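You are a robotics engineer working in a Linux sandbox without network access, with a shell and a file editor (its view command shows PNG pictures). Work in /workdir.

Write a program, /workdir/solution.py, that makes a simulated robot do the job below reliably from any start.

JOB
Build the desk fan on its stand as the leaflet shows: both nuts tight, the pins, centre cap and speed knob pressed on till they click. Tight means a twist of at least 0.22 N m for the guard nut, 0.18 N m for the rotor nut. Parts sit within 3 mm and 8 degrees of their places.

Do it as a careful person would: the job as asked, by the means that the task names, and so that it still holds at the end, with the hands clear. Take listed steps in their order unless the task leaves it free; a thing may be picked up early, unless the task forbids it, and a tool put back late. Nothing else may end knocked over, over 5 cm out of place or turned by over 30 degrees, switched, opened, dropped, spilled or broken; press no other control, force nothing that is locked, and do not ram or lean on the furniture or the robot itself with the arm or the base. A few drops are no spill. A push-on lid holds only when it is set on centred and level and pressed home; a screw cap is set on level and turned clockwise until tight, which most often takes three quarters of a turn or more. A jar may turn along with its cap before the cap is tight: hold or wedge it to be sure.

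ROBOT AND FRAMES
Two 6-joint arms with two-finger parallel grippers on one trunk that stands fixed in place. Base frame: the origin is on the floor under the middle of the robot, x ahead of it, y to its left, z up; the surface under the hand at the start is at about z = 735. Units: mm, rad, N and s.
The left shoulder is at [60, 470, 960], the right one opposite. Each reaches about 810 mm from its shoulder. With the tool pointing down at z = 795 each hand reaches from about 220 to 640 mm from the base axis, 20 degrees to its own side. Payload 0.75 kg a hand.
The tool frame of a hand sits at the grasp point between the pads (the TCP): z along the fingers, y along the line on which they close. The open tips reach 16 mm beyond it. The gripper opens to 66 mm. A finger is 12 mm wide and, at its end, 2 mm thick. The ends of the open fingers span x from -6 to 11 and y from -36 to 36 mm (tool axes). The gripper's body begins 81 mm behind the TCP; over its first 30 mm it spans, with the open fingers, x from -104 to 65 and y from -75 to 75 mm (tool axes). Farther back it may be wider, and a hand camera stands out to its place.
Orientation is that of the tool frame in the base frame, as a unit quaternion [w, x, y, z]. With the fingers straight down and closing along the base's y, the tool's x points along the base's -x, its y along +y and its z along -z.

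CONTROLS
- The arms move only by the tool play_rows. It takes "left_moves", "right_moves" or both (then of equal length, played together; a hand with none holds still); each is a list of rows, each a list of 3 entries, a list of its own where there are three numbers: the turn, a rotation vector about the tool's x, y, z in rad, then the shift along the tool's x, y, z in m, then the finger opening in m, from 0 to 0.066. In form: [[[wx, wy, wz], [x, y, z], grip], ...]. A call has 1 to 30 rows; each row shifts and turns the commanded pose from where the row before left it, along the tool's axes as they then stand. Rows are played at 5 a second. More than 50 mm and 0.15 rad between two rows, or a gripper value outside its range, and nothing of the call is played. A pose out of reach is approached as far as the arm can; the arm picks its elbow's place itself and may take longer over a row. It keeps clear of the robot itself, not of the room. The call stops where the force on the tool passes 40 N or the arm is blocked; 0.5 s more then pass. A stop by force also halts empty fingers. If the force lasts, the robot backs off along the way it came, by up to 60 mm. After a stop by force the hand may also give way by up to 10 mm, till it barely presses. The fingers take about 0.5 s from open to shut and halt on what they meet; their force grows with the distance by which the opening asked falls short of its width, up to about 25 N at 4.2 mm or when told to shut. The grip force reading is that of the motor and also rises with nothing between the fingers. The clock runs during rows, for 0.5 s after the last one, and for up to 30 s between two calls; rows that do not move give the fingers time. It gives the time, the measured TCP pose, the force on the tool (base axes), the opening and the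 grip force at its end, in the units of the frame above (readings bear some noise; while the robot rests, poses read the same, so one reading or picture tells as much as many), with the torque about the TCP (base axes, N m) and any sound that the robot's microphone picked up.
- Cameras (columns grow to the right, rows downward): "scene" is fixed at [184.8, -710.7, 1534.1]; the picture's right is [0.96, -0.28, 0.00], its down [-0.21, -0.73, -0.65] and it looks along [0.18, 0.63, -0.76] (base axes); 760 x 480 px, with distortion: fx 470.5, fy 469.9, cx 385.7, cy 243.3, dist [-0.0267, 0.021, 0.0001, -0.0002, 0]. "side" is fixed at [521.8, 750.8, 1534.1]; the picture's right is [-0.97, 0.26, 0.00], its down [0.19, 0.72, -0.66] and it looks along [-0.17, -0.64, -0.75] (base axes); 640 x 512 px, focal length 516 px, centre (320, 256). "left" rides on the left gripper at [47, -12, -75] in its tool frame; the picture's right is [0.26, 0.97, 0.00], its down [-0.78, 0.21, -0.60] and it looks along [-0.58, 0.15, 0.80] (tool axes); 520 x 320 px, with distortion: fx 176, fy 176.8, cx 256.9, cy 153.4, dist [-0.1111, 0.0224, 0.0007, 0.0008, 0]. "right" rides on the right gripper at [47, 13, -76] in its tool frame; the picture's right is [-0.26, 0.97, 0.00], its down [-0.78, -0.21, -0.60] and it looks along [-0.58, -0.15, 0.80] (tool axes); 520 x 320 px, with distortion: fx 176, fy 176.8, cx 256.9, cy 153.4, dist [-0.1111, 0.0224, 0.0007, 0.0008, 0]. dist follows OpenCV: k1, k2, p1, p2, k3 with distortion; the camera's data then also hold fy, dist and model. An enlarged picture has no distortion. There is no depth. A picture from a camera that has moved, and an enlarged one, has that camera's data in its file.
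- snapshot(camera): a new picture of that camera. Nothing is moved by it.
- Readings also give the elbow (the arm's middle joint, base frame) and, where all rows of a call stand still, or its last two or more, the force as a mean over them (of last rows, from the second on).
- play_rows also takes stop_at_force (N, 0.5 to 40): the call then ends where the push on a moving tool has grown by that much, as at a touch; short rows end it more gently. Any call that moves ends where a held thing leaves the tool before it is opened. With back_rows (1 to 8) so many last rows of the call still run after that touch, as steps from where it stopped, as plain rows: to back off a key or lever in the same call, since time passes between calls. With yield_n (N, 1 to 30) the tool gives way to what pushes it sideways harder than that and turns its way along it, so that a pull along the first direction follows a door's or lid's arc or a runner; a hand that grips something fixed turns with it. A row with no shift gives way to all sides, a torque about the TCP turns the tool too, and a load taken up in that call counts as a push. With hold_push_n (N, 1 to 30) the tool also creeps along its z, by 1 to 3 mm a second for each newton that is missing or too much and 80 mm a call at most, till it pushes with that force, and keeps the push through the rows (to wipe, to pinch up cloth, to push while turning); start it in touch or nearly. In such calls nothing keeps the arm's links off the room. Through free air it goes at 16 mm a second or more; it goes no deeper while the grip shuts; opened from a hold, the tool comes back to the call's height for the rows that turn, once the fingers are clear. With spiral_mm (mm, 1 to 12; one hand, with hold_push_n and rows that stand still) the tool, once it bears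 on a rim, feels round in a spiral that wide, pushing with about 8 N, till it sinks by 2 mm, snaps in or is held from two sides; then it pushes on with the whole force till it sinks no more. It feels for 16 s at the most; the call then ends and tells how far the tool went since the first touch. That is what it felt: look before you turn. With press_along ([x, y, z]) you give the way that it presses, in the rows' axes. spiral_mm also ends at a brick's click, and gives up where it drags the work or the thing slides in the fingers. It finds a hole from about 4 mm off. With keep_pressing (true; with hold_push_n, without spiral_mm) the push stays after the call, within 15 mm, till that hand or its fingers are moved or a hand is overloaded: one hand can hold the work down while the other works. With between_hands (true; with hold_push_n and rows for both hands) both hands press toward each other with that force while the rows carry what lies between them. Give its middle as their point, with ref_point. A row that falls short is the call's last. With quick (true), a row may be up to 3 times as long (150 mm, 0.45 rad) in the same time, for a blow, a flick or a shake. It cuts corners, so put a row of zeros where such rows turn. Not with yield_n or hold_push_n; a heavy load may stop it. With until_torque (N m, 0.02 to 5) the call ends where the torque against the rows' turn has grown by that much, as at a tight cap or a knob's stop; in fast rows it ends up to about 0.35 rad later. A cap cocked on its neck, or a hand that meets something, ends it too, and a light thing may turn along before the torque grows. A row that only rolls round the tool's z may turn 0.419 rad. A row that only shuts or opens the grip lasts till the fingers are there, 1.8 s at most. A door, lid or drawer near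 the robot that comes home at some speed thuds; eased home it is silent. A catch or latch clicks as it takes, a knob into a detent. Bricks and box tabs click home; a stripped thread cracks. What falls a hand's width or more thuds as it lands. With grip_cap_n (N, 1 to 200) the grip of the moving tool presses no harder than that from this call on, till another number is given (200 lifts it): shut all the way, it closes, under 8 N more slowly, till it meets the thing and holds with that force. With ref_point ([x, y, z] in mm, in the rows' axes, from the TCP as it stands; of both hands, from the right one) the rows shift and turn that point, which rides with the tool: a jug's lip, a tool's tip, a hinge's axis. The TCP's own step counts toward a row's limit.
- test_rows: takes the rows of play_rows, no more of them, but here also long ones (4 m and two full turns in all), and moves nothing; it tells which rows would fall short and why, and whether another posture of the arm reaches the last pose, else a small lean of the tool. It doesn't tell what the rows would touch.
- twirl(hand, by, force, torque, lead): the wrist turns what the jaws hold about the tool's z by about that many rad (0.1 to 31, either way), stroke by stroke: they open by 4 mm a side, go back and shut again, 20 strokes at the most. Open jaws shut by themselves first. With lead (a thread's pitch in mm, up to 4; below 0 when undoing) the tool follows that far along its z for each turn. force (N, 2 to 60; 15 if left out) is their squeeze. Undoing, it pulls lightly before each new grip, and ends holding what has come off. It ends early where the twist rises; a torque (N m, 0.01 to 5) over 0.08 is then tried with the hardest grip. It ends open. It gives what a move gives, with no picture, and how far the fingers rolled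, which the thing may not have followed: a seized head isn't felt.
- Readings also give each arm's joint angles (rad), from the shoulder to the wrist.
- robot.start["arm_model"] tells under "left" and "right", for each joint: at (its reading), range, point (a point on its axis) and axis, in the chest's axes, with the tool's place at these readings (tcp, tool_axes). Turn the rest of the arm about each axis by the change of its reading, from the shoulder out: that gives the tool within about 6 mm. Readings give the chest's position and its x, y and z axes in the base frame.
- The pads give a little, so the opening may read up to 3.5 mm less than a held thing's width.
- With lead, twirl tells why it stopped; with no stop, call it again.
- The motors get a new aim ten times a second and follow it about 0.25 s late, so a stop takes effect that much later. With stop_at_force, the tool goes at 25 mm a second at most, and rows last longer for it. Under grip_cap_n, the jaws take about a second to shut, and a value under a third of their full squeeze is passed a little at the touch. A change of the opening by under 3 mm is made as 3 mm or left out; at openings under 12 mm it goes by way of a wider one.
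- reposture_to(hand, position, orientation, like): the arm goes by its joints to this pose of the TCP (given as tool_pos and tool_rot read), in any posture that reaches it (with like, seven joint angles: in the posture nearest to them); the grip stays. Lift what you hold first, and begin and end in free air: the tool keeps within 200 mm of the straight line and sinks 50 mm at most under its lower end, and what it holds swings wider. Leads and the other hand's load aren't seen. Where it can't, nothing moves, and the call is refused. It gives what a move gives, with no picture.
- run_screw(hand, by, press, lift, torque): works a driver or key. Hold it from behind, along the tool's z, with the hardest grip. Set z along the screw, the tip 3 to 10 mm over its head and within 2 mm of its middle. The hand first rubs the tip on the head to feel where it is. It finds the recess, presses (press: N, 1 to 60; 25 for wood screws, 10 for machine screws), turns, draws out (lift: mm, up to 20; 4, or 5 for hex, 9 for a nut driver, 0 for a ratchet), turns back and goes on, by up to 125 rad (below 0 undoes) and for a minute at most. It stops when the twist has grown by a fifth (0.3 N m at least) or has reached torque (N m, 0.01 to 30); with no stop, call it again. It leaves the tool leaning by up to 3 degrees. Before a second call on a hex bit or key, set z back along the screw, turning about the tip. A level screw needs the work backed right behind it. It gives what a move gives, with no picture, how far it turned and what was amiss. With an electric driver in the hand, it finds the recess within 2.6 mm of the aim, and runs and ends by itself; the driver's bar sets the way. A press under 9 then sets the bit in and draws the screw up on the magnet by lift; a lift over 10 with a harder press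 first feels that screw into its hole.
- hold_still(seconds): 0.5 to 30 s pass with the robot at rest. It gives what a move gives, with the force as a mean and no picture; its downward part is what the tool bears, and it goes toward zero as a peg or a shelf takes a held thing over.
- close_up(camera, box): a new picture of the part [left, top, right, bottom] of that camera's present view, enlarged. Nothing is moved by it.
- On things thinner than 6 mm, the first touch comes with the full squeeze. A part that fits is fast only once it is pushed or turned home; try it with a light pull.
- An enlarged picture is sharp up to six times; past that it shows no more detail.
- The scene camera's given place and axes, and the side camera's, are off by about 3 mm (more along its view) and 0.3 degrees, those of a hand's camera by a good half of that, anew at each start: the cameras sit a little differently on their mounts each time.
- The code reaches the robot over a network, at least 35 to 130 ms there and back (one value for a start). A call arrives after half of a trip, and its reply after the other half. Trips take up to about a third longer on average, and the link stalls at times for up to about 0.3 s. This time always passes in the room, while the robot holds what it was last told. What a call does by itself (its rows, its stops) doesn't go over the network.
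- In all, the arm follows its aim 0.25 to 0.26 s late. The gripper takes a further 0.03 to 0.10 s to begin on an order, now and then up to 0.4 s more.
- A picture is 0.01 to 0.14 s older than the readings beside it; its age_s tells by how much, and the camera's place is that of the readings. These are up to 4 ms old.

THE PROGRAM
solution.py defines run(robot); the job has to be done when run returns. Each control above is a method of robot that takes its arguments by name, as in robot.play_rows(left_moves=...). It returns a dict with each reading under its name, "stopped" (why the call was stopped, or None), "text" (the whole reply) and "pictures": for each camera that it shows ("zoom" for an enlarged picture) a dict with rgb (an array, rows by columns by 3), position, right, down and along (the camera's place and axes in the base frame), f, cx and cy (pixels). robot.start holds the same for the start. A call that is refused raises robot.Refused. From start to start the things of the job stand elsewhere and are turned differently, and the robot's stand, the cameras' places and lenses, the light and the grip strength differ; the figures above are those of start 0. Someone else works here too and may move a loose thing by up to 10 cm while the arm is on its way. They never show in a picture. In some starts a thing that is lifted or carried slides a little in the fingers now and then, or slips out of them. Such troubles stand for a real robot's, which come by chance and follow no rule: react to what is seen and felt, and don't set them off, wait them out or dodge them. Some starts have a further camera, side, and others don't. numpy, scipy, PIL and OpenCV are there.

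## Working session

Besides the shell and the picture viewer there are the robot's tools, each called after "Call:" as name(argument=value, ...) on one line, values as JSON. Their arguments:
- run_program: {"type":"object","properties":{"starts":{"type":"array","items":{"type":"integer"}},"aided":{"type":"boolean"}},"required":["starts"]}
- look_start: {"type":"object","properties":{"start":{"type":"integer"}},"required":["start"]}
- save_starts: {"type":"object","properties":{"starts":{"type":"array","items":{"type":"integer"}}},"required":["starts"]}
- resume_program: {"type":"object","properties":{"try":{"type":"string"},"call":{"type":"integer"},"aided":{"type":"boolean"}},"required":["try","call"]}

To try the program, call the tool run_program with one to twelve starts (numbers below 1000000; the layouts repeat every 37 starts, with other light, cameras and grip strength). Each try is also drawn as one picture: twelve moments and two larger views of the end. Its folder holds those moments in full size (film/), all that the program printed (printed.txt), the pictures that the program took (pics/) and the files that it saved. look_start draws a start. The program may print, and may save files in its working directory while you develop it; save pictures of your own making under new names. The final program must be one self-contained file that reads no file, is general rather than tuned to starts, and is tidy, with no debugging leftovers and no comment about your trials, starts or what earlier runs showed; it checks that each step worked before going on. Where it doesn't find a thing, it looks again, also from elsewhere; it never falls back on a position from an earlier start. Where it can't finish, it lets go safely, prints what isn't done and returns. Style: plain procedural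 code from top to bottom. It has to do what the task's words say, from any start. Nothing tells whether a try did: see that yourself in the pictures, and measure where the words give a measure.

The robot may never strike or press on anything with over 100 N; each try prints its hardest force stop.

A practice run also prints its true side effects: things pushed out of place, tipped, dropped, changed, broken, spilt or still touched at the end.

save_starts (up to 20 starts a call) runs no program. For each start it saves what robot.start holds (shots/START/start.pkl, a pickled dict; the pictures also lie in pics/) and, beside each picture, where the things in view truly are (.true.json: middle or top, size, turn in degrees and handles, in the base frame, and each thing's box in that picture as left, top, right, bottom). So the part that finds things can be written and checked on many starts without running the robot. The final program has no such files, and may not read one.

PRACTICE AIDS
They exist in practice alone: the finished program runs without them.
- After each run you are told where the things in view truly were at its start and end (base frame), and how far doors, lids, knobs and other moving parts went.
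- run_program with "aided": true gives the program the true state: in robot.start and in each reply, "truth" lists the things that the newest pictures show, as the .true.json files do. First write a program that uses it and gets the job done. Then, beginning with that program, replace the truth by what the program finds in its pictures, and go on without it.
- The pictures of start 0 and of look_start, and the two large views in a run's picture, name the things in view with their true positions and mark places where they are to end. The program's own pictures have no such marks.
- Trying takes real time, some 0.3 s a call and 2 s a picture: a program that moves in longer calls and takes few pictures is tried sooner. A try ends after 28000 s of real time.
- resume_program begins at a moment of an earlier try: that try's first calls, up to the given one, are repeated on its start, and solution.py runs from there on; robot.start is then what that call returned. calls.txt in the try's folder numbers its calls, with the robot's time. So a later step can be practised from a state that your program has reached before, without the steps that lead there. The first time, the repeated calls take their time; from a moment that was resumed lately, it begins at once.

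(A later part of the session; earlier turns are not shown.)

Call:
run_program(starts=[37,38,41,42,43,7,9,10,12,14,17,18], aided=true)

```text
start 37: the program ran to its end; ended at 1292 s after 1548 calls; force stops 0; side effects: none; picture: runs/028_start37/film.png
truly, at the start (base frame, mm): fan stand middle [450.0, 24.0, 818.0], turned -94.0 degrees; rear guard middle [512.0, 266.0, 757.0], turned -5.0 degrees; brass spacer middle [333.0, 172.0, 740.0], turned -119.0 degrees; rotor hub middle [255.0, 195.0, 744.0], turned -121.0 degrees; fan blade middle [299.0, -197.0, 748.0], turned 170.0 degrees; fan blade middle [242.0, -32.0, 748.0], turned 174.0 degrees; fan blade middle [267.0, -298.0, 748.0], turned 94.0 degrees; fan blade middle [345.0, -300.0, 748.0], turned -135.0 degrees; hub cover middle [338.0, 239.0, 742.0], turned 80.0 degrees; front guard middle [502.0, -241.0, 768.0], turned 81.0 degrees; guard nut middle [271.0, 80.0, 741.0], turned -67.0 degrees; rotor nut middle [402.0, 477.0, 745.0], turned -87.0 degrees; guard pin middle [356.0, -121.0, 742.0], turned -12.0 degrees; guard pin middle [294.0, -439.0, 742.0], turned -80.0 degrees; guard pin middle [222.0, -367.0, 742.0], turned -114.0 degrees; guard pin middle [453.0, -434.0, 742.0], turned -142.0 degrees
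truly, at the end (base frame, mm): fan stand middle [299.0, 40.0, 818.0], turned -164.0 degrees; rear guard middle [310.0, 6.0, 852.0], turned -73.0 degrees; brass spacer middle [309.0, 6.0, 851.0], turned 82.0 degrees; rotor hub middle [309.0, 6.0, 865.0], turned -77.0 degrees; fan blade middle [304.0, 52.0, 873.0], turned 102.0 degrees; fan blade middle [263.0, 0.0, 873.0], turned -166.0 degrees; fan blade middle [315.0, -39.0, 873.0], turned -76.0 degrees; fan blade middle [354.0, 12.0, 873.0], turned 13.0 degrees; hub cover middle [310.0, 6.0, 881.0], turned 71.0 degrees; front guard middle [309.0, 6.0, 904.0], turned 107.0 degrees; guard nut middle [309.0, 6.0, 839.0], turned -82.0 degrees; rotor nut middle [309.0, 6.0, 899.0], turned -168.0 degrees; guard pin middle [221.0, 53.0, 880.0], turned -173.0 degrees; guard pin middle [398.0, -41.0, 880.0], turned -44.0 degrees; guard pin middle [357.0, 94.0, 880.0], turned 62.0 degrees; guard pin middle [263.0, -82.0, 880.0], turned -135.0 degrees
The fan is built.

start 38: the program ran to its end; ended at 1333 s after 1601 calls; force stops 2, the hardest at 54 N; side effects: none; picture: runs/028_start38/film.png
truly, at the start (base frame, mm): fan stand middle [563.0, 5.0, 818.0], turned -94.0 degrees; rear guard middle [598.0, 238.0, 757.0], turned -178.0 degrees; brass spacer middle [421.0, 55.0, 740.0], turned 115.0 degrees; rotor hub middle [344.0, 97.0, 744.0], turned -32.0 degrees; fan blade middle [402.0, -41.0, 748.0], turned -60.0 degrees; fan blade middle [322.0, 224.0, 748.0], turned 57.0 degrees; fan blade middle [301.0, -136.0, 748.0], turned -115.0 degrees; fan blade middle [422.0, -186.0, 748.0], turned -120.0 degrees; hub cover middle [339.0, 381.0, 742.0], turned -36.0 degrees; front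 guard middle [570.0, -220.0, 768.0], turned 90.0 degrees; guard nut middle [411.0, 188.0, 741.0], turned 56.0 degrees; rotor nut middle [315.0, 519.0, 745.0], turned -102.0 degrees; guard pin middle [511.0, -407.0, 742.0], turned 23.0 degrees; guard pin middle [325.0, -52.0, 742.0], turned -45.0 degrees; guard pin middle [574.0, -95.0, 742.0], turned -106.0 degrees; guard pin middle [356.0, -207.0, 742.0], turned -86.0 degrees
truly, at the end (base frame, mm): fan stand middle [373.0, 92.0, 818.0], turned -19.0 degrees; rear guard middle [384.0, 124.0, 852.0], turned 161.0 degrees; brass spacer middle [384.0, 125.0, 851.0], turned 152.0 degrees; rotor hub middle [384.0, 125.0, 865.0], turned -23.0 degrees; fan blade middle [425.0, 103.0, 873.0], turned -22.0 degrees; fan blade middle [406.0, 165.0, 873.0], turned 67.0 degrees; fan blade middle [343.0, 146.0, 873.0], turned 159.0 degrees; fan blade middle [363.0, 84.0, 873.0], turned -111.0 degrees; hub cover middle [385.0, 125.0, 881.0], turned 177.0 degrees; front guard middle [384.0, 124.0, 904.0], turned 161.0 degrees; guard nut middle [384.0, 125.0, 839.0], turned 44.0 degrees; rotor nut middle [384.0, 125.0, 899.0], turned -176.0 degrees; guard pin middle [474.0, 168.0, 880.0], turned 21.0 degrees; guard pin middle [429.0, 34.0, 881.0], turned -68.0 degrees; guard pin middle [295.0, 80.0, 881.0], turned -160.0 degrees; guard pin middle [340.0, 214.0, 880.0], turned 108.0 degrees
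The fan is built.

start 41: the program ran to its end; ended at 1410 s after 1701 calls; force stops 0; side effects: none; picture: runs/028_start41/film.png
truly, at the start (base frame, mm): fan stand middle [500.0, 28.0, 818.0], turned 95.0 degrees; rear guard middle [672.0, 306.0, 757.0], turned -103.0 degrees; brass spacer middle [314.0, -28.0, 740.0], turned -163.0 degrees; rotor hub middle [300.0, 203.0, 744.0], turned -81.0 degrees; fan blade middle [291.0, -183.0, 748.0], turned 80.0 degrees; fan blade middle [386.0, -191.0, 748.0], turned -117.0 degrees; fan blade middle [301.0, -273.0, 748.0], turned 104.0 degrees; fan blade middle [327.0, 49.0, 748.0], turned -128.0 degrees; hub cover middle [394.0, 169.0, 742.0], turned -167.0 degrees; front guard middle [542.0, -205.0, 768.0], turned -179.0 degrees; guard nut middle [320.0, 130.0, 741.0], turned -90.0 degrees; rotor nut middle [275.0, 423.0, 745.0], turned 71.0 degrees; guard pin middle [469.0, -334.0, 742.0], turned -42.0 degrees; guard pin middle [327.0, -343.0, 742.0], turned -26.0 degrees; guard pin middle [402.0, -260.0, 742.0], turned 114.0 degrees; guard pin middle [346.0, -97.0, 742.0], turned 10.0 degrees
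truly, at the end (base frame, mm): fan stand middle [404.0, 123.0, 818.0], turned 75.0 degrees; rear guard middle [370.0, 133.0, 852.0], turned 164.0 degrees; brass spacer middle [371.0, 132.0, 851.0], turned -103.0 degrees; rotor hub middle [371.0, 132.0, 865.0], turned -110.0 degrees; fan blade middle [329.0, 151.0, 873.0], turned 161.0 degrees; fan blade middle [351.0, 91.0, 873.0], turned -108.0 degrees; fan blade middle [390.0, 174.0, 873.0], turned 71.0 degrees; fan blade middle [412.0, 112.0, 873.0], turned -21.0 degrees; hub cover middle [371.0, 132.0, 881.0], turned 63.0 degrees; front guard middle [371.0, 134.0, 904.0], turned 168.0 degrees; guard nut middle [371.0, 132.0, 839.0], turned -94.0 degrees; rotor nut middle [371.0, 132.0, 899.0], turned 26.0 degrees; guard pin middle [428.0, 54.0, 886.0], turned 156.0 degrees; guard pin middle [327.0, -343.0, 742.0], turned -26.0 degrees; guard pin middle [402.0, -260.0, 742.0], turned 114.0 degrees; guard pin middle [346.0, -97.0, 742.0], turned 10.0 degrees
Stopped because the pin 1 is not where it was. Not done: pin 1, pin 2, pin 3, pin 4, cap.

start 42: the program ran to its end; ended at 194 s after 175 calls; force stops 0; side effects: df knob is still touched; picture: runs/028_start42/film.png
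truly, at the start (base frame, mm): fan stand middle [463.0, 79.0, 818.0], turned -89.0 degrees; rear guard middle [539.0, 296.0, 757.0], turned -178.0 degrees; brass spacer middle [512.0, 511.0, 740.0], turned 9.0 degrees; rotor hub middle [310.0, 401.0, 744.0], turned 155.0 degrees; fan blade middle [325.0, -45.0, 748.0], turned 80.0 degrees; fan blade middle [604.0, -52.0, 748.0], turned -14.0 degrees; fan blade middle [292.0, -176.0, 748.0], turned -85.0 degrees; fan blade middle [514.0, -346.0, 748.0], turned -74.0 degrees; hub cover middle [270.0, 230.0, 742.0], turned 150.0 degrees; front guard middle [535.0, -190.0, 768.0], turned -90.0 degrees; guard nut middle [305.0, 102.0, 741.0], turned -175.0 degrees; rotor nut middle [385.0, 225.0, 745.0], turned 25.0 degrees; guard pin middle [383.0, -144.0, 742.0], turned 20.0 degrees; guard pin middle [347.0, -259.0, 742.0], turned -177.0 degrees; guard pin middle [290.0, -248.0, 742.0], turned -139.0 degrees; guard pin middle [414.0, -42.0, 742.0], turned -26.0 degrees
truly, at the end (base frame, mm): fan stand middle [364.0, 134.0, 818.0], turned -108.0 degrees; rear guard middle [539.0, 296.0, 757.0], turned -178.0 degrees; brass spacer middle [512.0, 511.0, 740.0], turned 9.0 degrees; rotor hub middle [310.0, 401.0, 744.0], turned 155.0 degrees; fan blade middle [325.0, -45.0, 748.0], turned 80.0 degrees; fan blade middle [604.0, -52.0, 748.0], turned -14.0 degrees; fan blade middle [292.0, -176.0, 748.0], turned -85.0 degrees; fan blade middle [514.0, -346.0, 748.0], turned -74.0 degrees; hub cover middle [576.0, 459.0, 742.0], turned 180.0 degrees; front guard middle [535.0, -190.0, 768.0], turned -90.0 degrees; guard nut middle [376.0, 308.0, 741.0], turned -144.0 degrees; rotor nut middle [385.0, 225.0, 745.0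], turned 25.0 degrees; guard pin middle [383.0, -144.0, 742.0], turned 20.0 degrees; guard pin middle [347.0, -259.0, 742.0], turned -177.0 degrees; guard pin middle [290.0, -248.0, 742.0], turned -139.0 degrees; guard pin middle [414.0, -42.0, 742.0], turned -26.0 degrees
Stopped because no clear way for the left arm. Not done: knob, rear guard, guard nut, spacer, hub, blade 1, blade 2, blade 3, blade 4, cover, rotor nut, front guard, pin 1, pin 2, pin 3, pin 4, cap.
The hands could not be drawn back: no clear way for the left arm.

start 43: the program ran to its end; ended at 1663 s after 2052 calls; force stops 0; side effects: none; picture: runs/028_start43/film.png
truly, at the start (base frame, mm): fan stand middle [509.0, 18.0, 818.0], turned -176.0 degrees; rear guard middle [539.0, 385.0, 757.0], turned -54.0 degrees; brass spacer middle [291.0, 405.0, 740.0], turned 42.0 degrees; rotor hub middle [355.0, 95.0, 744.0], turned -124.0 degrees; fan blade middle [366.0, -1.0, 748.0], turned -42.0 degrees; fan blade middle [291.0, 5.0, 748.0], turned -89.0 degrees; fan blade middle [374.0, -103.0, 748.0], turned 67.0 degrees; fan blade middle [388.0, -231.0, 748.0], turned -91.0 degrees; hub cover middle [356.0, 261.0, 742.0], turned -48.0 degrees; front guard middle [538.0, -195.0, 768.0], turned -87.0 degrees; guard nut middle [264.0, 164.0, 741.0], turned 76.0 degrees; rotor nut middle [292.0, 493.0, 745.0], turned -65.0 degrees; guard pin middle [485.0, -333.0, 742.0], turned -141.0 degrees; guard pin middle [277.0, -265.0, 742.0], turned 145.0 degrees; guard pin middle [391.0, -396.0, 742.0], turned 47.0 degrees; guard pin middle [601.0, -326.0, 742.0], turned -176.0 degrees
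truly, at the end (base frame, mm): fan stand middle [353.0, 115.0, 818.0], turned 162.0 degrees; rear guard middle [342.0, 82.0, 852.0], turned -106.0 degrees; brass spacer middle [343.0, 82.0, 851.0], turned -83.0 degrees; rotor hub middle [342.0, 82.0, 865.0], turned -113.0 degrees; fan blade middle [383.0, 60.0, 873.0], turned -23.0 degrees; fan blade middle [302.0, 105.0, 873.0], turned 156.0 degrees; fan blade middle [364.0, 123.0, 873.0], turned 68.0 degrees; fan blade middle [319.0, 42.0, 873.0], turned -115.0 degrees; hub cover middle [342.0, 83.0, 881.0], turned -168.0 degrees; front guard middle [342.0, 81.0, 904.0], turned -101.0 degrees; guard nut middle [342.0, 82.0, 839.0], turned 50.0 degrees; rotor nut middle [342.0, 82.0, 899.0], turned -146.0 degrees; guard pin middle [485.0, -333.0, 742.0], turned -141.0 degrees; guard pin middle [277.0, -265.0, 742.0], turned 145.0 degrees; guard pin middle [366.0, 24.0, 841.0], turned -71.0 degrees; guard pin middle [601.0, -326.0, 742.0], turned -176.0 degrees
Stopped because the pin 1 is not where it was. Not done: pin 1, pin 2, pin 3, pin 4, cap.

start 7: the program ran to its end; ended at 1554 s after 1732 calls; force stops 1, the hardest at 40 N; side effects: none; picture: runs/028_start7/film.png
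truly, at the start (base frame, mm): fan stand middle [574.0, -161.0, 818.0], turned -77.0 degrees; rear guard middle [656.0, 176.0, 757.0], turned 112.0 degrees; brass spacer middle [336.0, -68.0, 740.0], turned 141.0 degrees; rotor hub middle [625.0, -18.0, 744.0], turned 131.0 degrees; fan blade middle [383.0, -149.0, 748.0], turned 56.0 degrees; fan blade middle [456.0, -314.0, 748.0], turned -164.0 degrees; fan blade middle [300.0, -440.0, 748.0], turned 68.0 degrees; fan blade middle [430.0, -425.0, 748.0], turned -85.0 degrees; hub cover middle [342.0, 98.0, 742.0], turned -51.0 degrees; front guard middle [586.0, -459.0, 768.0], turned 2.0 degrees; guard nut middle [260.0, -6.0, 741.0], turned 62.0 degrees; rotor nut middle [516.0, 18.0, 745.0], turned -13.0 degrees; guard pin middle [355.0, -255.0, 742.0], turned -176.0 degrees; guard pin middle [452.0, -486.0, 742.0], turned 11.0 degrees; guard pin middle [374.0, -468.0, 742.0], turned 39.0 degrees; guard pin middle [348.0, -505.0, 742.0], turned 176.0 degrees
truly, at the end (base frame, mm): fan stand middle [386.0, -157.0, 818.0], turned 11.0 degrees; rear guard middle [380.0, -123.0, 852.0], turned 101.0 degrees; brass spacer middle [379.0, -123.0, 851.0], turned 75.0 degrees; rotor hub middle [379.0, -123.0, 865.0], turned -173.0 degrees; fan blade middle [379.0, -77.0, 873.0], turned 96.0 degrees; fan blade middle [333.0, -123.0, 873.0], turned -174.0 degrees; fan blade middle [380.0, -169.0, 873.0], turned -83.0 degrees; fan blade middle [425.0, -123.0, 873.0], turned 5.0 degrees; hub cover middle [379.0, -123.0, 881.0], turned -68.0 degrees; front guard middle [380.0, -123.0, 904.0], turned 11.0 degrees; guard nut middle [379.0, -123.0, 839.0], turned -29.0 degrees; rotor nut middle [379.0, -123.0, 899.0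], turned -165.0 degrees; guard pin middle [463.0, -178.0, 880.0], turned -143.0 degrees; guard pin middle [435.0, -40.0, 880.0], turned 75.0 degrees; guard pin middle [324.0, -206.0, 880.0], turned -115.0 degrees; guard pin middle [297.0, -67.0, 880.0], turned 176.0 degrees
solution.py:1592: RuntimeWarning: invalid value encountered in arccos
  say("PLAN", name, way["hand"], "cost %.2f" % way["cost"], way["final"], way["goal"][:3, 3].round(), "tilt", (np.arccos(-np.array([(where(name) @ way["grip"])[2, 2], (way["goal"] @ way["grip"])[2, 2]])) / DEG).round())  # dev
The fan is built.

start 9: the program ran to its end; ended at 1520 s after 1740 calls; force stops 0; side effects: none; picture: runs/028_start9/film.png
truly, at the start (base frame, mm): fan stand middle [535.0, 23.0, 818.0], turned -13.0 degrees; rear guard middle [673.0, 284.0, 757.0], turned -176.0 degrees; brass spacer middle [409.0, -67.0, 740.0], turned -65.0 degrees; rotor hub middle [490.0, 313.0, 744.0], turned 31.0 degrees; fan blade middle [385.0, 1.0, 748.0], turned -19.0 degrees; fan blade middle [356.0, -301.0, 748.0], turned -21.0 degrees; fan blade middle [644.0, -409.0, 748.0], turned 1.0 degrees; fan blade middle [437.0, -217.0, 748.0], turned -114.0 degrees; hub cover middle [467.0, 218.0, 742.0], turned 153.0 degrees; front guard middle [599.0, -250.0, 768.0], turned -87.0 degrees; guard nut middle [401.0, 76.0, 741.0], turned 97.0 degrees; rotor nut middle [448.0, 410.0, 745.0], turned 32.0 degrees; guard pin middle [382.0, -121.0, 742.0], turned -51.0 degrees; guard pin middle [440.0, -277.0, 742.0], turned 2.0 degrees; guard pin middle [318.0, -380.0, 742.0], turned 106.0 degrees; guard pin middle [427.0, -332.0, 742.0], turned -113.0 degrees
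truly, at the end (base frame, mm): fan stand middle [428.0, 122.0, 818.0], turned 72.0 degrees; rear guard middle [396.0, 132.0, 852.0], turned 72.0 degrees; brass spacer middle [396.0, 132.0, 851.0], turned -68.0 degrees; rotor hub middle [395.0, 133.0, 865.0], turned -23.0 degrees; fan blade middle [417.0, 173.0, 873.0], turned 68.0 degrees; fan blade middle [355.0, 155.0, 873.0], turned 157.0 degrees; fan blade middle [374.0, 92.0, 873.0], turned -112.0 degrees; fan blade middle [435.0, 110.0, 873.0], turned -23.0 degrees; hub cover middle [396.0, 134.0, 881.0], turned 59.0 degrees; front guard middle [395.0, 132.0, 904.0], turned -108.0 degrees; guard nut middle [395.0, 133.0, 839.0], turned 87.0 degrees; rotor nut middle [395.0, 133.0, 899.0], turned -15.0 degrees; guard pin middle [351.0, 221.0, 880.0], turned 99.0 degrees; guard pin middle [485.0, 177.0, 880.0], turned 51.0 degrees; guard pin middle [306.0, 87.0, 880.0], turned -162.0 degrees; guard pin middle [441.0, 43.0, 881.0], turned -76.0 degrees
The fan is built.

start 10: the program ran to its end; ended at 1514 s after 1594 calls; force stops 2, the hardest at 45 N; side effects: none; picture: runs/028_start10/film.png
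truly, at the start (base frame, mm): fan stand middle [495.0, -69.0, 818.0], turned 2.0 degrees; rear guard middle [541.0, 201.0, 757.0], turned -74.0 degrees; brass spacer middle [326.0, 283.0, 740.0], turned 39.0 degrees; rotor hub middle [345.0, -93.0, 744.0], turned -108.0 degrees; fan blade middle [325.0, -180.0, 748.0], turned -91.0 degrees; fan blade middle [383.0, -201.0, 748.0], turned -90.0 degrees; fan blade middle [288.0, -323.0, 748.0], turned -96.0 degrees; fan blade middle [396.0, -319.0, 748.0], turned -86.0 degrees; hub cover middle [318.0, 104.0, 742.0], turned -84.0 degrees; front guard middle [596.0, -398.0, 768.0], turned 100.0 degrees; guard nut middle [327.0, 7.0, 741.0], turned -45.0 degrees; rotor nut middle [390.0, 200.0, 745.0], turned 72.0 degrees; guard pin middle [323.0, -381.0, 742.0], turned 0.0 degrees; guard pin middle [466.0, -314.0, 742.0], turned -78.0 degrees; guard pin middle [415.0, -386.0, 742.0], turned -109.0 degrees; guard pin middle [256.0, -150.0, 742.0], turned -161.0 degrees
truly, at the end (base frame, mm): fan stand middle [359.0, -85.0, 818.0], turned 178.0 degrees; rear guard middle [358.0, -120.0, 852.0], turned -92.0 degrees; brass spacer middle [358.0, -120.0, 851.0], turned 80.0 degrees; rotor hub middle [358.0, -120.0, 865.0], turned -97.0 degrees; fan blade middle [403.0, -130.0, 873.0], turned -7.0 degrees; fan blade middle [369.0, -75.0, 873.0], turned 82.0 degrees; fan blade middle [349.0, -165.0, 873.0], turned -95.0 degrees; fan blade middle [313.0, -109.0, 873.0], turned 173.0 degrees; hub cover middle [358.0, -119.0, 881.0], turned -108.0 degrees; front guard middle [359.0, -119.0, 904.0], turned 177.0 degrees; guard nut middle [358.0, -120.0, 839.0], turned -41.0 degrees; rotor nut middle [358.0, -120.0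, 899.0], turned 5.0 degrees; guard pin middle [323.0, -381.0, 742.0], turned 0.0 degrees; guard pin middle [427.0, -193.0, 880.0], turned -42.0 degrees; guard pin middle [312.0, 154.0, 748.0], turned 55.0 degrees; guard pin middle [444.0, -237.0, 742.0], turned -134.0 degrees
Stopped because the pin 2 is not where it was. Not done: pin 2, pin 3, pin 4, cap.

start 12: the program ran to its end; ended at 341 s after 312 calls; force stops 0; side effects: df nut is still touched; picture: runs/028_start12/film.png
truly, at the start (base frame, mm): fan stand middle [526.0, -4.0, 818.0], turned 73.0 degrees; rear guard middle [510.0, 221.0, 757.0], turned -80.0 degrees; brass spacer middle [336.0, 166.0, 740.0], turned -140.0 degrees; rotor hub middle [319.0, 459.0, 744.0], turned -73.0 degrees; fan blade middle [565.0, -391.0, 748.0], turned -7.0 degrees; fan blade middle [290.0, -304.0, 748.0], turned 7.0 degrees; fan blade middle [287.0, 6.0, 748.0], turned 154.0 degrees; fan blade middle [301.0, -77.0, 748.0], turned -166.0 degrees; hub cover middle [253.0, 317.0, 742.0], turned -73.0 degrees; front guard middle [523.0, -216.0, 768.0], turned -87.0 degrees; guard nut middle [327.0, 109.0, 741.0], turned -86.0 degrees; rotor nut middle [235.0, 136.0, 745.0], turned -85.0 degrees; guard pin middle [377.0, -297.0, 742.0], turned -139.0 degrees; guard pin middle [429.0, -414.0, 742.0], turned -45.0 degrees; guard pin middle [367.0, -133.0, 742.0], turned 153.0 degrees; guard pin middle [223.0, -370.0, 742.0], turned 37.0 degrees
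truly, at the end (base frame, mm): fan stand middle [318.0, -28.0, 818.0], turned 178.0 degrees; rear guard middle [317.0, -62.0, 852.0], turned -92.0 degrees; brass spacer middle [336.0, 166.0, 740.0], turned -140.0 degrees; rotor hub middle [319.0, 459.0, 744.0], turned -73.0 degrees; fan blade middle [565.0, -391.0, 748.0], turned -7.0 degrees; fan blade middle [290.0, -304.0, 748.0], turned 7.0 degrees; fan blade middle [475.0, -366.0, 748.0], turned 94.0 degrees; fan blade middle [348.0, -215.0, 748.0], turned 134.0 degrees; hub cover middle [253.0, 317.0, 742.0], turned -73.0 degrees; front guard middle [523.0, -216.0, 768.0], turned -87.0 degrees; guard nut middle [655.0, -420.0, 747.0], turned -154.0 degrees; rotor nut middle [235.0, 136.0, 745.0], turned -85.0 degrees; guard pin middle [377.0, -297.0, 742.0], turned -139.0 degrees; guard pin middle [429.0, -414.0, 742.0], turned -45.0 degrees; guard pin middle [646.0, -362.0, 742.0], turned 65.0 degrees; guard pin middle [223.0, -370.0, 742.0], turned 37.0 degrees
Stopped because no clear way for the right arm. Not done: guard nut, spacer, hub, blade 1, blade 2, blade 3, blade 4, cover, rotor nut, front guard, pin 1, pin 2, pin 3, pin 4, cap.
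The hands could not be drawn back: no clear way for the right arm.

start 14: the program ran to its end; ended at 1222 s after 1364 calls; force stops 0; side effects: none; picture: runs/028_start14/film.png
truly, at the start (base frame, mm): fan stand middle [435.0, -72.0, 818.0], turned -169.0 degrees; rear guard middle [526.0, 201.0, 757.0], turned -90.0 degrees; brass spacer middle [346.0, 127.0, 740.0], turned -104.0 degrees; rotor hub middle [294.0, -119.0, 744.0], turned 173.0 degrees; fan blade middle [303.0, -264.0, 748.0], turned -90.0 degrees; fan blade middle [579.0, -115.0, 748.0], turned -3.0 degrees; fan blade middle [249.0, -371.0, 748.0], turned 118.0 degrees; fan blade middle [578.0, -432.0, 748.0], turned -33.0 degrees; hub cover middle [448.0, 376.0, 742.0], turned 18.0 degrees; front guard middle [485.0, -290.0, 768.0], turned -90.0 degrees; guard nut middle [297.0, 56.0, 741.0], turned -83.0 degrees; rotor nut middle [304.0, 116.0, 745.0], turned -3.0 degrees; guard pin middle [430.0, -465.0, 742.0], turned 138.0 degrees; guard pin middle [234.0, -230.0, 742.0], turned 158.0 degrees; guard pin middle [230.0, -143.0, 742.0], turned -105.0 degrees; guard pin middle [329.0, -380.0, 742.0], turned 49.0 degrees
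truly, at the end (base frame, mm): fan stand middle [387.0, -80.0, 818.0], turned -169.0 degrees; rear guard middle [394.0, -114.0, 852.0], turned -79.0 degrees; brass spacer middle [394.0, -115.0, 851.0], turned -52.0 degrees; rotor hub middle [394.0, -115.0, 865.0], turned -174.0 degrees; fan blade middle [348.0, -116.0, 873.0], turned -173.0 degrees; fan blade middle [393.0, -69.0, 873.0], turned 97.0 degrees; fan blade middle [394.0, -161.0, 873.0], turned -84.0 degrees; fan blade middle [440.0, -114.0, 873.0], turned 6.0 degrees; hub cover middle [393.0, -115.0, 881.0], turned 37.0 degrees; front guard middle [395.0, -114.0, 904.0], turned -78.0 degrees; guard nut middle [394.0, -115.0, 839.0], turned -105.0 degrees; rotor nut middle [394.0, -115.0, 899.0], turned -16.0 degrees; guard pin middle [430.0, -465.0, 742.0], turned 138.0 degrees; guard pin middle [234.0, -230.0, 742.0], turned 158.0 degrees; guard pin middle [230.0, -143.0, 742.0], turned -105.0 degrees; guard pin middle [329.0, -380.0, 742.0], turned 49.0 degrees
solution.py:1592: RuntimeWarning: invalid value encountered in arccos
  say("PLAN", name, way["hand"], "cost %.2f" % way["cost"], way["final"], way["goal"][:3, 3].round(), "tilt", (np.arccos(-np.array([(where(name) @ way["grip"])[2, 2], (way["goal"] @ way["grip"])[2, 2]])) / DEG).round())  # dev
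Stopped because no way to bring the pin 1 to its place. Not done: pin 1, pin 2, pin 3, pin 4, cap.

start 17: the program ran to its end; ended at 1542 s after 1729 calls; force stops 2, the hardest at 41 N; side effects: none; picture: runs/028_start17/film.png
truly, at the start (base frame, mm): fan stand middle [443.0, 54.0, 818.0], turned 12.0 degrees; rear guard middle [550.0, 307.0, 757.0], turned -160.0 degrees; brass spacer middle [578.0, 1.0, 740.0], turned -30.0 degrees; rotor hub middle [290.0, 406.0, 744.0], turned -130.0 degrees; fan blade middle [299.0, 125.0, 748.0], turned 15.0 degrees; fan blade middle [271.0, -80.0, 748.0], turned 171.0 degrees; fan blade middle [280.0, 12.0, 748.0], turned 154.0 degrees; fan blade middle [278.0, -256.0, 748.0], turned 142.0 degrees; hub cover middle [384.0, 364.0, 742.0], turned -76.0 degrees; front guard middle [529.0, -203.0, 768.0], turned -149.0 degrees; guard nut middle [381.0, 230.0, 741.0], turned -102.0 degrees; rotor nut middle [432.0, 545.0, 745.0], turned 143.0 degrees; guard pin middle [532.0, -358.0, 742.0], turned -42.0 degrees; guard pin middle [293.0, -169.0, 742.0], turned -131.0 degrees; guard pin middle [226.0, -331.0, 742.0], turned 124.0 degrees; guard pin middle [230.0, -393.0, 742.0], turned 116.0 degrees
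truly, at the end (base frame, mm): fan stand middle [334.0, 189.0, 818.0], turned 74.0 degrees; rear guard middle [301.0, 199.0, 852.0], turned 164.0 degrees; brass spacer middle [300.0, 198.0, 851.0], turned 0.0 degrees; rotor hub middle [300.0, 199.0, 865.0], turned 70.0 degrees; fan blade middle [342.0, 180.0, 873.0], turned -18.0 degrees; fan blade middle [320.0, 240.0, 873.0], turned 72.0 degrees; fan blade middle [281.0, 157.0, 873.0], turned -108.0 degrees; fan blade middle [259.0, 219.0, 873.0], turned 159.0 degrees; hub cover middle [301.0, 199.0, 881.0], turned -167.0 degrees; front guard middle [301.0, 198.0, 904.0], turned -106.0 degrees; guard nut middle [300.0, 199.0, 839.0], turned -104.0 degrees; rotor nut middle [300.0, 199.0, 899.0], turned 61.0 degrees; guard pin middle [350.0, 112.0, 880.0], turned -70.0 degrees; guard pin middle [214.0, 150.0, 880.0], turned -136.0 degrees; guard pin middle [252.0, 286.0, 880.0], turned 21.0 degrees; guard pin middle [388.0, 248.0, 880.0], turned 28.0 degrees
The fan is built.

start 18: the program ran to its end; ended at 1379 s after 1625 calls; force stops 0; side effects: none; picture: runs/028_start18/film.png
truly, at the start (base frame, mm): fan stand middle [586.0, 30.0, 818.0], turned -5.0 degrees; rear guard middle [552.0, 413.0, 757.0], turned 114.0 degrees; brass spacer middle [277.0, 318.0, 740.0], turned -82.0 degrees; rotor hub middle [369.0, 289.0, 744.0], turned 65.0 degrees; fan blade middle [377.0, 15.0, 748.0], turned -176.0 degrees; fan blade middle [392.0, 104.0, 748.0], turned 99.0 degrees; fan blade middle [457.0, -3.0, 748.0], turned 68.0 degrees; fan blade middle [336.0, -97.0, 748.0], turned 24.0 degrees; hub cover middle [360.0, 382.0, 742.0], turned 135.0 degrees; front guard middle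 [565.0, -277.0, 768.0], turned 82.0 degrees; guard nut middle [254.0, 182.0, 741.0], turned 127.0 degrees; rotor nut middle [357.0, 488.0, 745.0], turned 177.0 degrees; guard pin middle [432.0, -261.0, 742.0], turned 95.0 degrees; guard pin middle [517.0, -114.0, 742.0], turned -74.0 degrees; guard pin middle [380.0, -373.0, 742.0], turned -127.0 degrees; guard pin middle [305.0, -236.0, 742.0], turned -46.0 degrees
truly, at the end (base frame, mm): fan stand middle [433.0, 95.0, 818.0], turned 65.0 degrees; rear guard middle [401.0, 110.0, 852.0], turned 64.0 degrees; brass spacer middle [402.0, 110.0, 851.0], turned 30.0 degrees; rotor hub middle [401.0, 110.0, 865.0], turned -29.0 degrees; fan blade middle [427.0, 148.0, 873.0], turned 62.0 degrees; fan blade middle [364.0, 137.0, 873.0], turned 150.0 degrees; fan blade middle [376.0, 72.0, 873.0], turned -118.0 degrees; fan blade middle [440.0, 85.0, 873.0], turned -27.0 degrees; hub cover middle [402.0, 110.0, 881.0], turned 100.0 degrees; front guard middle [400.0, 110.0, 904.0], turned 64.0 degrees; guard nut middle [401.0, 110.0, 839.0], turned -101.0 degrees; rotor nut middle [401.0, 110.0, 899.0], turned 124.0 degrees; guard pin middle [434.0, 15.0, 880.0], turned -87.0 degrees; guard pin middle [369.0, 204.0, 881.0], turned 120.0 degrees; guard pin middle [496.0, 142.0, 880.0], turned 24.0 degrees; guard pin middle [307.0, 77.0, 880.0], turned -165.0 degrees
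solution.py:1592: RuntimeWarning: invalid value encountered in arccos
  say("PLAN", name, way["hand"], "cost %.2f" % way["cost"], way["final"], way["goal"][:3, 3].round(), "tilt", (np.arccos(-np.array([(where(name) @ way["grip"])[2, 2], (way["goal"] @ way["grip"])[2, 2]])) / DEG).round())  # dev
The fan is built.
```

```bash
cd /workdir && cat dev/T dev/S dev/G dev/V; for s in 37 38 7 9 17 18 41 42 43 10 12 14; do echo "--- $s $(tail -1 runs/028_start$s/log.txt)"; grep -h "TROUBLE\|GONE\|MISSING\|  < \|SEARCH\|SLID" runs/028_start$s/log.txt | grep -v "heard: .*snap\|spiral\|the twist\|torque" | cut -c1-190 | head -14; done
```

```text
#!/bin/bash
# T run: troubles per start
for d in /workdir/runs/$1_start*; do echo "## $(basename $d) $(tail -1 $d/log.txt | cut -c1-40) $(grep -v -e Warning -e '# dev' $d/printed.txt | head -1 | cut -c1-90)"
awk '/=====/{s=$4" "$5} /TROUBLE|SEARCH|SITE|ASIDE|thud|crack|passed its limit|blocked|MISSING ..[a-z]/{print "  ["s"]",$0}' $d/log.txt | sed 's/; the commanded pose.*//; s/  */ /g' | cut -c1-${W:-150} | head -${N:-14}; done
#!/bin/bash
# S start from n: compact log
W=170 /workdir/dev/G $1 "${2:-SITE}" 3000 | sed 's/^ *[0-9.]* c[0-9]* //' | paste -sd' ' | sed 's/ \(=====\|PLAN\|ASIDE\|grip\|lined\|pushed\|bear\|spiral\|load\|DONE\|TROUBLE\|GONE\|  <\|NUT\|stroke\|  more\|twist\|down\)/\n\1/g' | cut -c1-190 | head -${3:-70}
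#!/bin/bash
# G start [from-pattern] [n]: log without the see lines
d=$(/workdir/dev/L $1 $RUN); grep -v -e "  see " -e "  seed" -e "  photo" -e "None \[.stops so far[^,]*,[^,]*\]$" -e CHECKPOINT -e "^ *[0-9.]* c[0-9]*  tip " $d/log.txt | sed -n "/${2:-SITE}/,\$p" | grep -v "^  File\|^    .*(\|^ *[~^]" | cut -c1-${W:-230} | head -${3:-60}
#!/bin/bash
# V start cols width n...  montage of v pictures of the newest run
d=$(/workdir/dev/L $1 $RUN); c=$2; w=$3; shift 3; f=""; for n in "$@"; do f="$f $d/v$(printf %03d $((10#$n))).jpg"; done
python /workdir/dev/mont.py /workdir/view/a.png $c $w 1.0 $f
--- 37 1291.5 c1548 end; real 2885
 125.5 c118 SLID [-6.43 -3.64 -0.04  0.    0.   -0.03]
 430.5 c471   < play_rows stopped in row 5 (left hand): it sank and bears again, or is held from two sides; the commanded pose is now the measured one ['the left tool went since the first to
 452.0 c488   < play_rows stopped in row 5 (left hand): it sank and bears again, or is held from two sides; the commanded pose is now the measured one ['the left tool went since the first to
 552.1 c628   < play_rows stopped in row 5 (right hand): it sank and bears again, or is held from two sides; the commanded pose is now the measured one ['the right tool went since the first 
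1051.8 c1290 SEARCH pin 2 right 0.7910410729375021 74.0 [ 0.02  0.01 -0.16  0.   -0.   -0.  ]
1112.9 c1347 SEARCH pin 3 right 0.6401579691999848 78.0 [11.3  -2.45  0.05  0.   -0.    3.12]
1175.2 c1407 SEARCH pin 4 right 0.9046956478854036 84.0 [ 0.81 -0.56  1.19 -0.    0.    0.01]
1202.5 c1423 SEARCH pin 4 left 0.8464633311860981 68.0 [ 1.01 -0.8  -0.98  0.    0.    0.  ]
--- 38 1332.7 c1601 end; real 2866
 106.5 c117   < play_rows stopped in row 1 (left hand): the force on the tool passed its limit at 40 N (the readings are from after the stop); the commanded pose is now the measured one []
 169.4 c157 SLID [-1.56  0.26 -0.03  0.    0.    0.07]
 609.4 c724   < play_rows stopped in row 5 (right hand): it sank and bears again, or is held from two sides; the commanded pose is now the measured one ['the right tool went since the first 
 793.0 c1006   < play_rows stopped in row 5 (left hand): it sank and bears again, or is held from two sides; the commanded pose is now the measured one ['the left tool went since the first t
1011.5 c1238   < play_rows stopped in row 1 (right hand): the force on the tool passed its limit at 54 N (the readings are from after the stop); the commanded pose is now the measured one []
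1011.5 c1238 TROUBLE the fingers did not close on the pin 1
1025.5 c1255 GONE []
1025.5 c1255 MISSING []
1036.5 c1258 SEARCH pin 1 right 0.8159419892082507 67.0 [-0.55  0.57 -0.51 -0.   -0.   -0.  ]
1084.1 c1316 SEARCH pin 2 right 0.8127534725992284 66.0 [ 0.28  0.86 -0.59 -0.    0.    0.  ]
1140.2 c1383 SEARCH pin 3 right 0.8110517977489555 71.0 [ 0.1   0.27 -0.51 -0.   -0.    0.  ]
1218.4 c1459 SEARCH pin 4 right 0.9145936378821244 72.0 [ 0.1  -0.01 -0.37 -0.    0.   -0.  ]
1243.5 c1475 SEARCH pin 4 left 0.8199816725453363 69.0 [ 1.41 -0.86 -1.44 -0.    0.   -0.  ]
--- 7 1553.8 c1732 end; real 3322
 123.7 c109 SLID [ 0.12  5.34 -0.01  0.    0.   -0.04]
 571.8 c588   < play_rows stopped in row 5 (right hand): it sank and bears again, or is held from two sides; the commanded pose is now the measured one ['the right tool went since the first 
 621.7 c656   < play_rows stopped in row 5 (right hand): it sank and bears again, or is held from two sides; the commanded pose is now the measured one ['the right tool went since the first 
 754.4 c864   < play_rows stopped in row 5 (right hand): it sank and bears again, or is held from two sides; the commanded pose is now the measured one ['the right tool went since the first 
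 887.0 c1028   < play_rows stopped in row 5 (right hand): it sank and bears again, or is held from two sides; the commanded pose is now the measured one ['the right tool went since the first
1149.1 c1318 TROUBLE no way to bring the pin 1 to its place
1172.0 c1336 GONE ['pin 1']
1172.0 c1346 MISSING []
1194.5 c1352   < play_rows stopped in row 1 (right hand): the force on the tool passed its limit at 40 N (the readings are from after the stop); the commanded pose is now the measured one []
1194.5 c1352 TROUBLE the right arm was stopped: stopped in row 1 (right hand): the force on the tool passed its limit at 40 N (the readings are from after the stop); the commanded pose is no
1207.8 c1369 GONE []
1207.8 c1369 MISSING []
1370.2 c1517 SEARCH pin 3 right 0.9184369724325366 72.0 [ 0.01 -0.08 -0.48 -0.    0.    0.  ]
1459.3 c1612 SEARCH pin 4 left 0.8135942307780273 65.0 [-0.06 -0.48 -0.31 -0.    0.    0.  ]
--- 9 1519.8 c1740 end; real 3133
 130.5 c120 SLID [-0.81  2.84 -0.03 -0.    0.    0.14]
 179.7 c157   < play_rows None ['the left tool went since the first touch: [-1.3, 1.4, -7.4]']
 181.8 c159 TROUBLE the knob is not in the hand as it should be
 187.1 c163 TROUBLE out of the left arm's reach
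 207.9 c195 GONE []
 207.9 c195 MISSING []
 572.0 c575   < play_rows stopped in row 5 (left hand): it sank and bears again, or is held from two sides; the commanded pose is now the measured one ['the left tool went since the first to
 717.1 c760   < play_rows stopped in row 5 (left hand): it sank and bears again, or is held from two sides; the commanded pose is now the measured one ['the left tool went since the first to
 951.3 c1092   < play_rows stopped in row 5 (left hand): it sank and bears again, or is held from two sides; the commanded pose is now the measured one ['the left tool went since the first t
1264.2 c1448 SEARCH pin 2 right 0.8341896656066776 74.0 [-0.03 -0.04 -0.01 -0.   -0.    0.  ]
1316.7 c1513 SEARCH pin 3 right 0.8394098922563287 71.0 [-0.1   0.42 -0.61 -0.   -0.    0.  ]
1424.1 c1612 SEARCH pin 4 left 0.8902371129848744 66.0 [ 0.74 -0.09 -0.68  0.    0.    0.  ]
--- 17 1541.8 c1729 end; real 3339
 121.2 c121 SLID [ 3.82 -0.46 -0.01 -0.    0.   -0.02]
 174.0 c158   < play_rows stopped in row 5 (left hand): it sank and bears again, or is held from two sides; the commanded pose is now the measured one ['the left tool went since the first to
 539.0 c558   < play_rows None ['the left tool went since the first touch: [-0.7, 0.2, -2.9]']
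 620.7 c668 SEARCH blade 2 left 0.2302871789170208 90.04163056034261 [ 20.43 -41.57   0.69   0.     0.    -0.08]
 620.7 c668 TROUBLE the blade 2 is not where it was
 635.4 c697 GONE ['blade 2']
 635.4 c707 MISSING []
 730.5 c835   < play_rows stopped in row 5 (left hand): it sank and bears again, or is held from two sides; the commanded pose is now the measured one ['the left tool went since the first to
 785.5 c909   < play_rows stopped in row 5 (left hand): it sank and bears again, or is held from two sides; the commanded pose is now the measured one ['the left tool went since the first to
1143.3 c1310   < play_rows None ['the left tool went since the first touch: [-2.1, 0.3, -3.8]']
1246.4 c1411 SEARCH pin 2 left 0.8478872746863435 67.0 [ 1.16 -0.63 -1.1   0.    0.    0.01]
1296.1 c1473 SEARCH pin 3 right 0.8830932793938115 71.0 [-0.04 -0.2  -0.65  0.   -0.    0.  ]
1382.7 c1557   < play_rows stopped in row 1 (right hand): the force on the tool passed its limit at 41 N (the readings are from after the stop); the commanded pose is now the measured one []
1391.5 c1564   < play_rows stopped in row 3 (right hand): the force on the tool passed its limit at 40 N (the readings are from after the stop); the commanded pose is now the measured one []
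--- 18 1379.2 c1625 end; real 2901
 154.7 c135 SLID [-1.68 -1.29 -0.01 -0.    0.    0.12]
 753.9 c898   < play_rows stopped in row 5 (left hand): it sank and bears again, or is held from two sides; the commanded pose is now the measured one ['the left tool went since the first to
1159.6 c1386 SEARCH pin 3 left 0.8449064645953267 66.0 [ 0.62 -0.01 -0.37  0.    0.    0.  ]
1290.5 c1526 SEARCH cap left 0.11746340227230631 109.23401871576775 [-0.01  0.16  0.46  0.    0.   -0.  ]
1290.5 c1526 TROUBLE the cap is not where it was
1304.4 c1540 GONE ['cap']
1304.4 c1550 MISSING []
1355.5 c1599   < play_rows stopped in row 5 (left hand): it sank and bears again, or is held from two sides; the commanded pose is now the measured one ['the left tool went since the first t
--- 41 1409.6 c1701 end; real 2736
 131.2 c129 SLID [ 2.06 -1.42 -0.01 -0.    0.   -0.07]
 168.4 c164   < play_rows stopped in row 5 (left hand): it sank and bears again, or is held from two sides; the commanded pose is now the measured one ['the left tool went since the first to
 544.4 c617   < play_rows stopped in row 5 (right hand): it sank and bears again, or is held from two sides; the commanded pose is now the measured one ['the right tool went since the first 
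 671.0 c794   < play_rows stopped in row 5 (left hand): it sank and bears again, or is held from two sides; the commanded pose is now the measured one ['the left tool went since the first to
1031.1 c1262   < play_rows stopped in row 5 (right hand): the held thing left the tool; the commanded pose is now the measured one []
1039.5 c1265 TROUBLE the pin 1 did not click
1054.7 c1284 GONE ['pin 1']
1062.5 c1311 MISSING []
1078.2 c1315 SEARCH pin 1 right 0.11254573145863454 88.0 [-4.46 -0.09 -0.24  0.   -0.   -0.78]
1078.2 c1315 TROUBLE the pin 1 is not where it was
1092.2 c1334 GONE ['pin 1']
1186.0 c1451 MISSING ['pin 1']
1198.9 c1454 SEARCH pin 1 right 0.25331799116006326 103.0 [-16.97 -20.62   1.29  -0.    -0.    -0.63]
1198.9 c1454 TROUBLE the pin 1 is not where it was
--- 42  194.1 c175 end; real 336
 116.7 c114 SLID [-0.52 -1.1  -0.11  0.    0.    0.04]
 158.1 c151   < play_rows stopped in row 5 (left hand): it sank and bears again, or is held from two sides; the commanded pose is now the measured one ['the left tool went since the first to
 169.7 c163 TROUBLE out of the left arm's reach
 171.7 c165 TROUBLE no clear way for the left arm
 176.2 c167 TROUBLE no clear way for the left arm
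 180.8 c169 TROUBLE no clear way for the left arm
 185.2 c171 TROUBLE no clear way for the left arm
 189.6 c173 TROUBLE no clear way for the left arm
--- 43 1663.2 c2052 end; real 3070
 157.1 c147 SLID [-5.48 10.06 -0.02  0.    0.    0.08]
 644.2 c809 SEARCH blade 4 right 0.19889306400331921 258.84419177103416 [ 2.54 35.05  0.29  0.    0.   -2.69]
 644.2 c809 TROUBLE the blade 4 is not where it was
 658.4 c831 GONE ['blade 4']
 658.4 c841 MISSING []
 781.5 c1018   < play_rows stopped in row 5 (left hand): it sank and bears again, or is held from two sides; the commanded pose is now the measured one ['the left tool went since the first t
1085.6 c1351   < play_rows stopped in row 5 (right hand): the held thing left the tool; the commanded pose is now the measured one []
1093.3 c1354 TROUBLE the pin 1 did not click
1107.6 c1372 GONE ['pin 1']
1201.8 c1489 MISSING ['pin 1']
1206.1 c1492 SEARCH pin 1 right 0.43504944101736026 27.0 [-8.8  51.69  1.83  0.   -0.   -0.56]
1206.1 c1492 TROUBLE the pin 1 is not where it was
1218.8 c1510 GONE ['pin 1']
1312.6 c1627 MISSING ['pin 1']
--- 10 1513.8 c1594 end; real 3030
 206.4 c160 SLID [ 3.31 -3.52 -0.06  0.    0.    0.04]
 388.3 c325   < play_rows None ['the right tool went since the first touch: [1.2, -1.1, -0.4]']
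 756.1 c761   < play_rows stopped in row 5 (right hand): it sank and bears again, or is held from two sides; the commanded pose is now the measured one ['the right tool went since the first 
1241.4 c1366 SEARCH pin 1 right 0.8691654861430449 65.0 [ 0.02 -0.54  0.38  0.   -0.    0.  ]
1324.2 c1464   < play_rows stopped in row 3 (right hand): the force on the tool passed its limit at 45 N (the readings are from after the stop); the commanded pose is now the measured one []
1326.8 c1465   < play_rows stopped in row 10 (right hand): the force on the tool passed its limit at 43 N (the readings are from after the stop); the commanded pose is now the measured one [
1331.4 c1467   < play_rows None ["right hand out of reach, approached as far as the arm can: row 6 (row 6: the arm would meet the robot's body; short by 6.0 mm and 0.017 rad)"]
1331.4 c1467 TROUBLE the pin 2 did not click
1362.8 c1493 GONE ['pin 2']
1362.8 c1503 MISSING []
1381.8 c1506 SEARCH pin 2 left 0.3187781140018691 75.0 [-6.9   8.72  0.45 -0.    0.   -2.33]
1381.8 c1506 TROUBLE the pin 2 is not where it was
1397.0 c1523 GONE []
1397.0 c1523 MISSING []
--- 12  340.9 c312 end; real 568
  95.1 c114 SEARCH pin 3 right 0.8358498473250339 68.0 [ 0.18 -0.08 -0.44 -0.   -0.   -0.  ]
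 185.6 c164 SLID [-5.69  3.3  -0.07 -0.    0.    0.15]
 213.2 c181 SLID [ 0.83  2.03 -0.03 -0.    0.    0.03]
 298.3 c282 TROUBLE out of the right arm's reach
 303.9 c287 TROUBLE no clear way for the right arm
 311.3 c292 TROUBLE no clear way for the right arm
 318.6 c297 TROUBLE no clear way for the right arm
 326.4 c302 TROUBLE no clear way for the right arm
 334.2 c307 TROUBLE no clear way for the right arm
--- 14 1221.6 c1364 end; real 2490
 109.2 c99 SLID [-7.84  6.42 -0.11 -0.    0.    0.03]
 235.7 c225 TROUBLE the rear guard does not sit right
 252.3 c251 GONE []
 252.3 c251 MISSING []
 729.8 c834   < play_rows stopped in row 5 (right hand): it sank and bears again, or is held from two sides; the commanded pose is now the measured one ['the right tool went since the first 
1097.7 c1271 TROUBLE no way to bring the pin 1 to its place
1119.8 c1288 GONE []
1119.8 c1288 MISSING []
1119.8 c1288 TROUBLE no way to bring the pin 1 to its place
1140.3 c1305 GONE []
1140.3 c1305 MISSING []
1140.3 c1305 TROUBLE no way to bring the pin 1 to its place
1160.2 c1322 GONE []
1160.2 c1322 MISSING []
```

```bash
cd /workdir && export RUN=028; cat dev/L; dev/S 42 "===== knob" 30; echo; dev/S 9 "===== knob" 20; echo; dev/S 12 "===== guard nut" 12
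```

```text
#!/bin/bash
# L start [run]: path of newest run folder
ls -d /workdir/runs/${2}*_start$1 | tail -1
===== knob
PLAN knob left cost 0.57 True [292. 154. 755.] tilt [0. 0.]
grip knob 24.6 [-0.43  0.1  -0.02]
lined up False knob rel [   2.05 -111.53   31.38] [-0.1 -0.3 45.2]
pushed knob rel [   3.64 -109.5    28.43] [ 0.2 -0.7 45. ]
bear 4 [-3.7  4.8 13.3] knob rel [   3.69 -109.51   28.35] [ 0.2 -0.6 45. ]
  < play_rows stopped in row 5 (left hand): it sank and
bears again, or is held from two sides; the commanded pose is now the measured one ['the left tool wen
spiral knob rel [   0.88 -112.49   23.43] [ 0.6 -0.5 45.2]
load knob rel [  -0.21 -112.45   24.72] [-7.8 18.  45.3] [ 0.41  5.02 19.1 ]
lined up False knob rel [  -0.23 -112.77   29.97] [-0.1  0.1 44.9]
TROUBLE out of the left arm's reach
TROUBLE no clear way for the left arm
TROUBLE no clear way for the left arm
TROUBLE no clear way for the left arm
TROUBLE no clear way for the left arm
TROUBLE no clear way for the left arm end; real 336

===== knob
PLAN knob left cost 1.00 True [513.  74. 755.] tilt [15. 15.]
grip knob 24.8 [ 0.1  -0.13  0.5 ]
lined up False knob rel [  -1.18 -114.29   33.15] [  0.    0.2 -14.9]
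pushed knob rel [  -2.68 -118.49   28.82] [ -1.1   0.5 -14.8]
bear 4 [-1.3  0.6 12.3] knob rel [  -3.02 -118.79   28.62] [ -1.2   0.5 -14.8]
  < play_rows None ['the left tool went since the first touch: [-1.3, 1.4, -7.4]']
spiral knob rel [  -0.99 -114.8    20.78] [ -1.4   0.6 -15. ]
TROUBLE the knob is not in the hand as it should be
TROUBLE out of the left arm's reach
GONE [] MISSING []
PLAN knob left cost 2.32 True [508.  84. 755.] tilt [38. 38.]
grip knob 24.6 [-0.96  0.22 -0.7 ]
lined up True knob rel [  -0.02 -112.25   30.64] [ -0.    0.2 -15.1]
pushed knob rel [  -0.49 -113.23   28.11] [ -0.3   0.6 -14.9]
bear 4 [ 5.  -5.6  4.4] knob rel [   2.01 -109.79   21.01] [ -0.1  -0.2 -15.3]
load knob rel [   1.86 -109.79   21.43] [ -0.3   1.4 -15.5] [2.96 1.73 1.47]
down knob rel [   0.59 -112.56   21.06] [ -0.1   0.4 -14.7]
bear 7 [ 7.4 -3.8 14.1] knob rel [   0.86 -112.76   20.74] [ -0.5   0.  -15. ]
  < play_rows None ['heard: snap']

===== guard nut
PLAN guard nut right cost 1.57 True [320. -62. 833.] tilt [0. 0.]
grip guard nut 45.5 [-2.48  1.95 -0.48]
TROUBLE out of the right arm's reach
TROUBLE no clear way for the right arm
TROUBLE no clear way for the right arm
TROUBLE no clear way for the right arm
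TROUBLE no clear way for the right arm
TROUBLE no clear way for the right arm end; real 568
```

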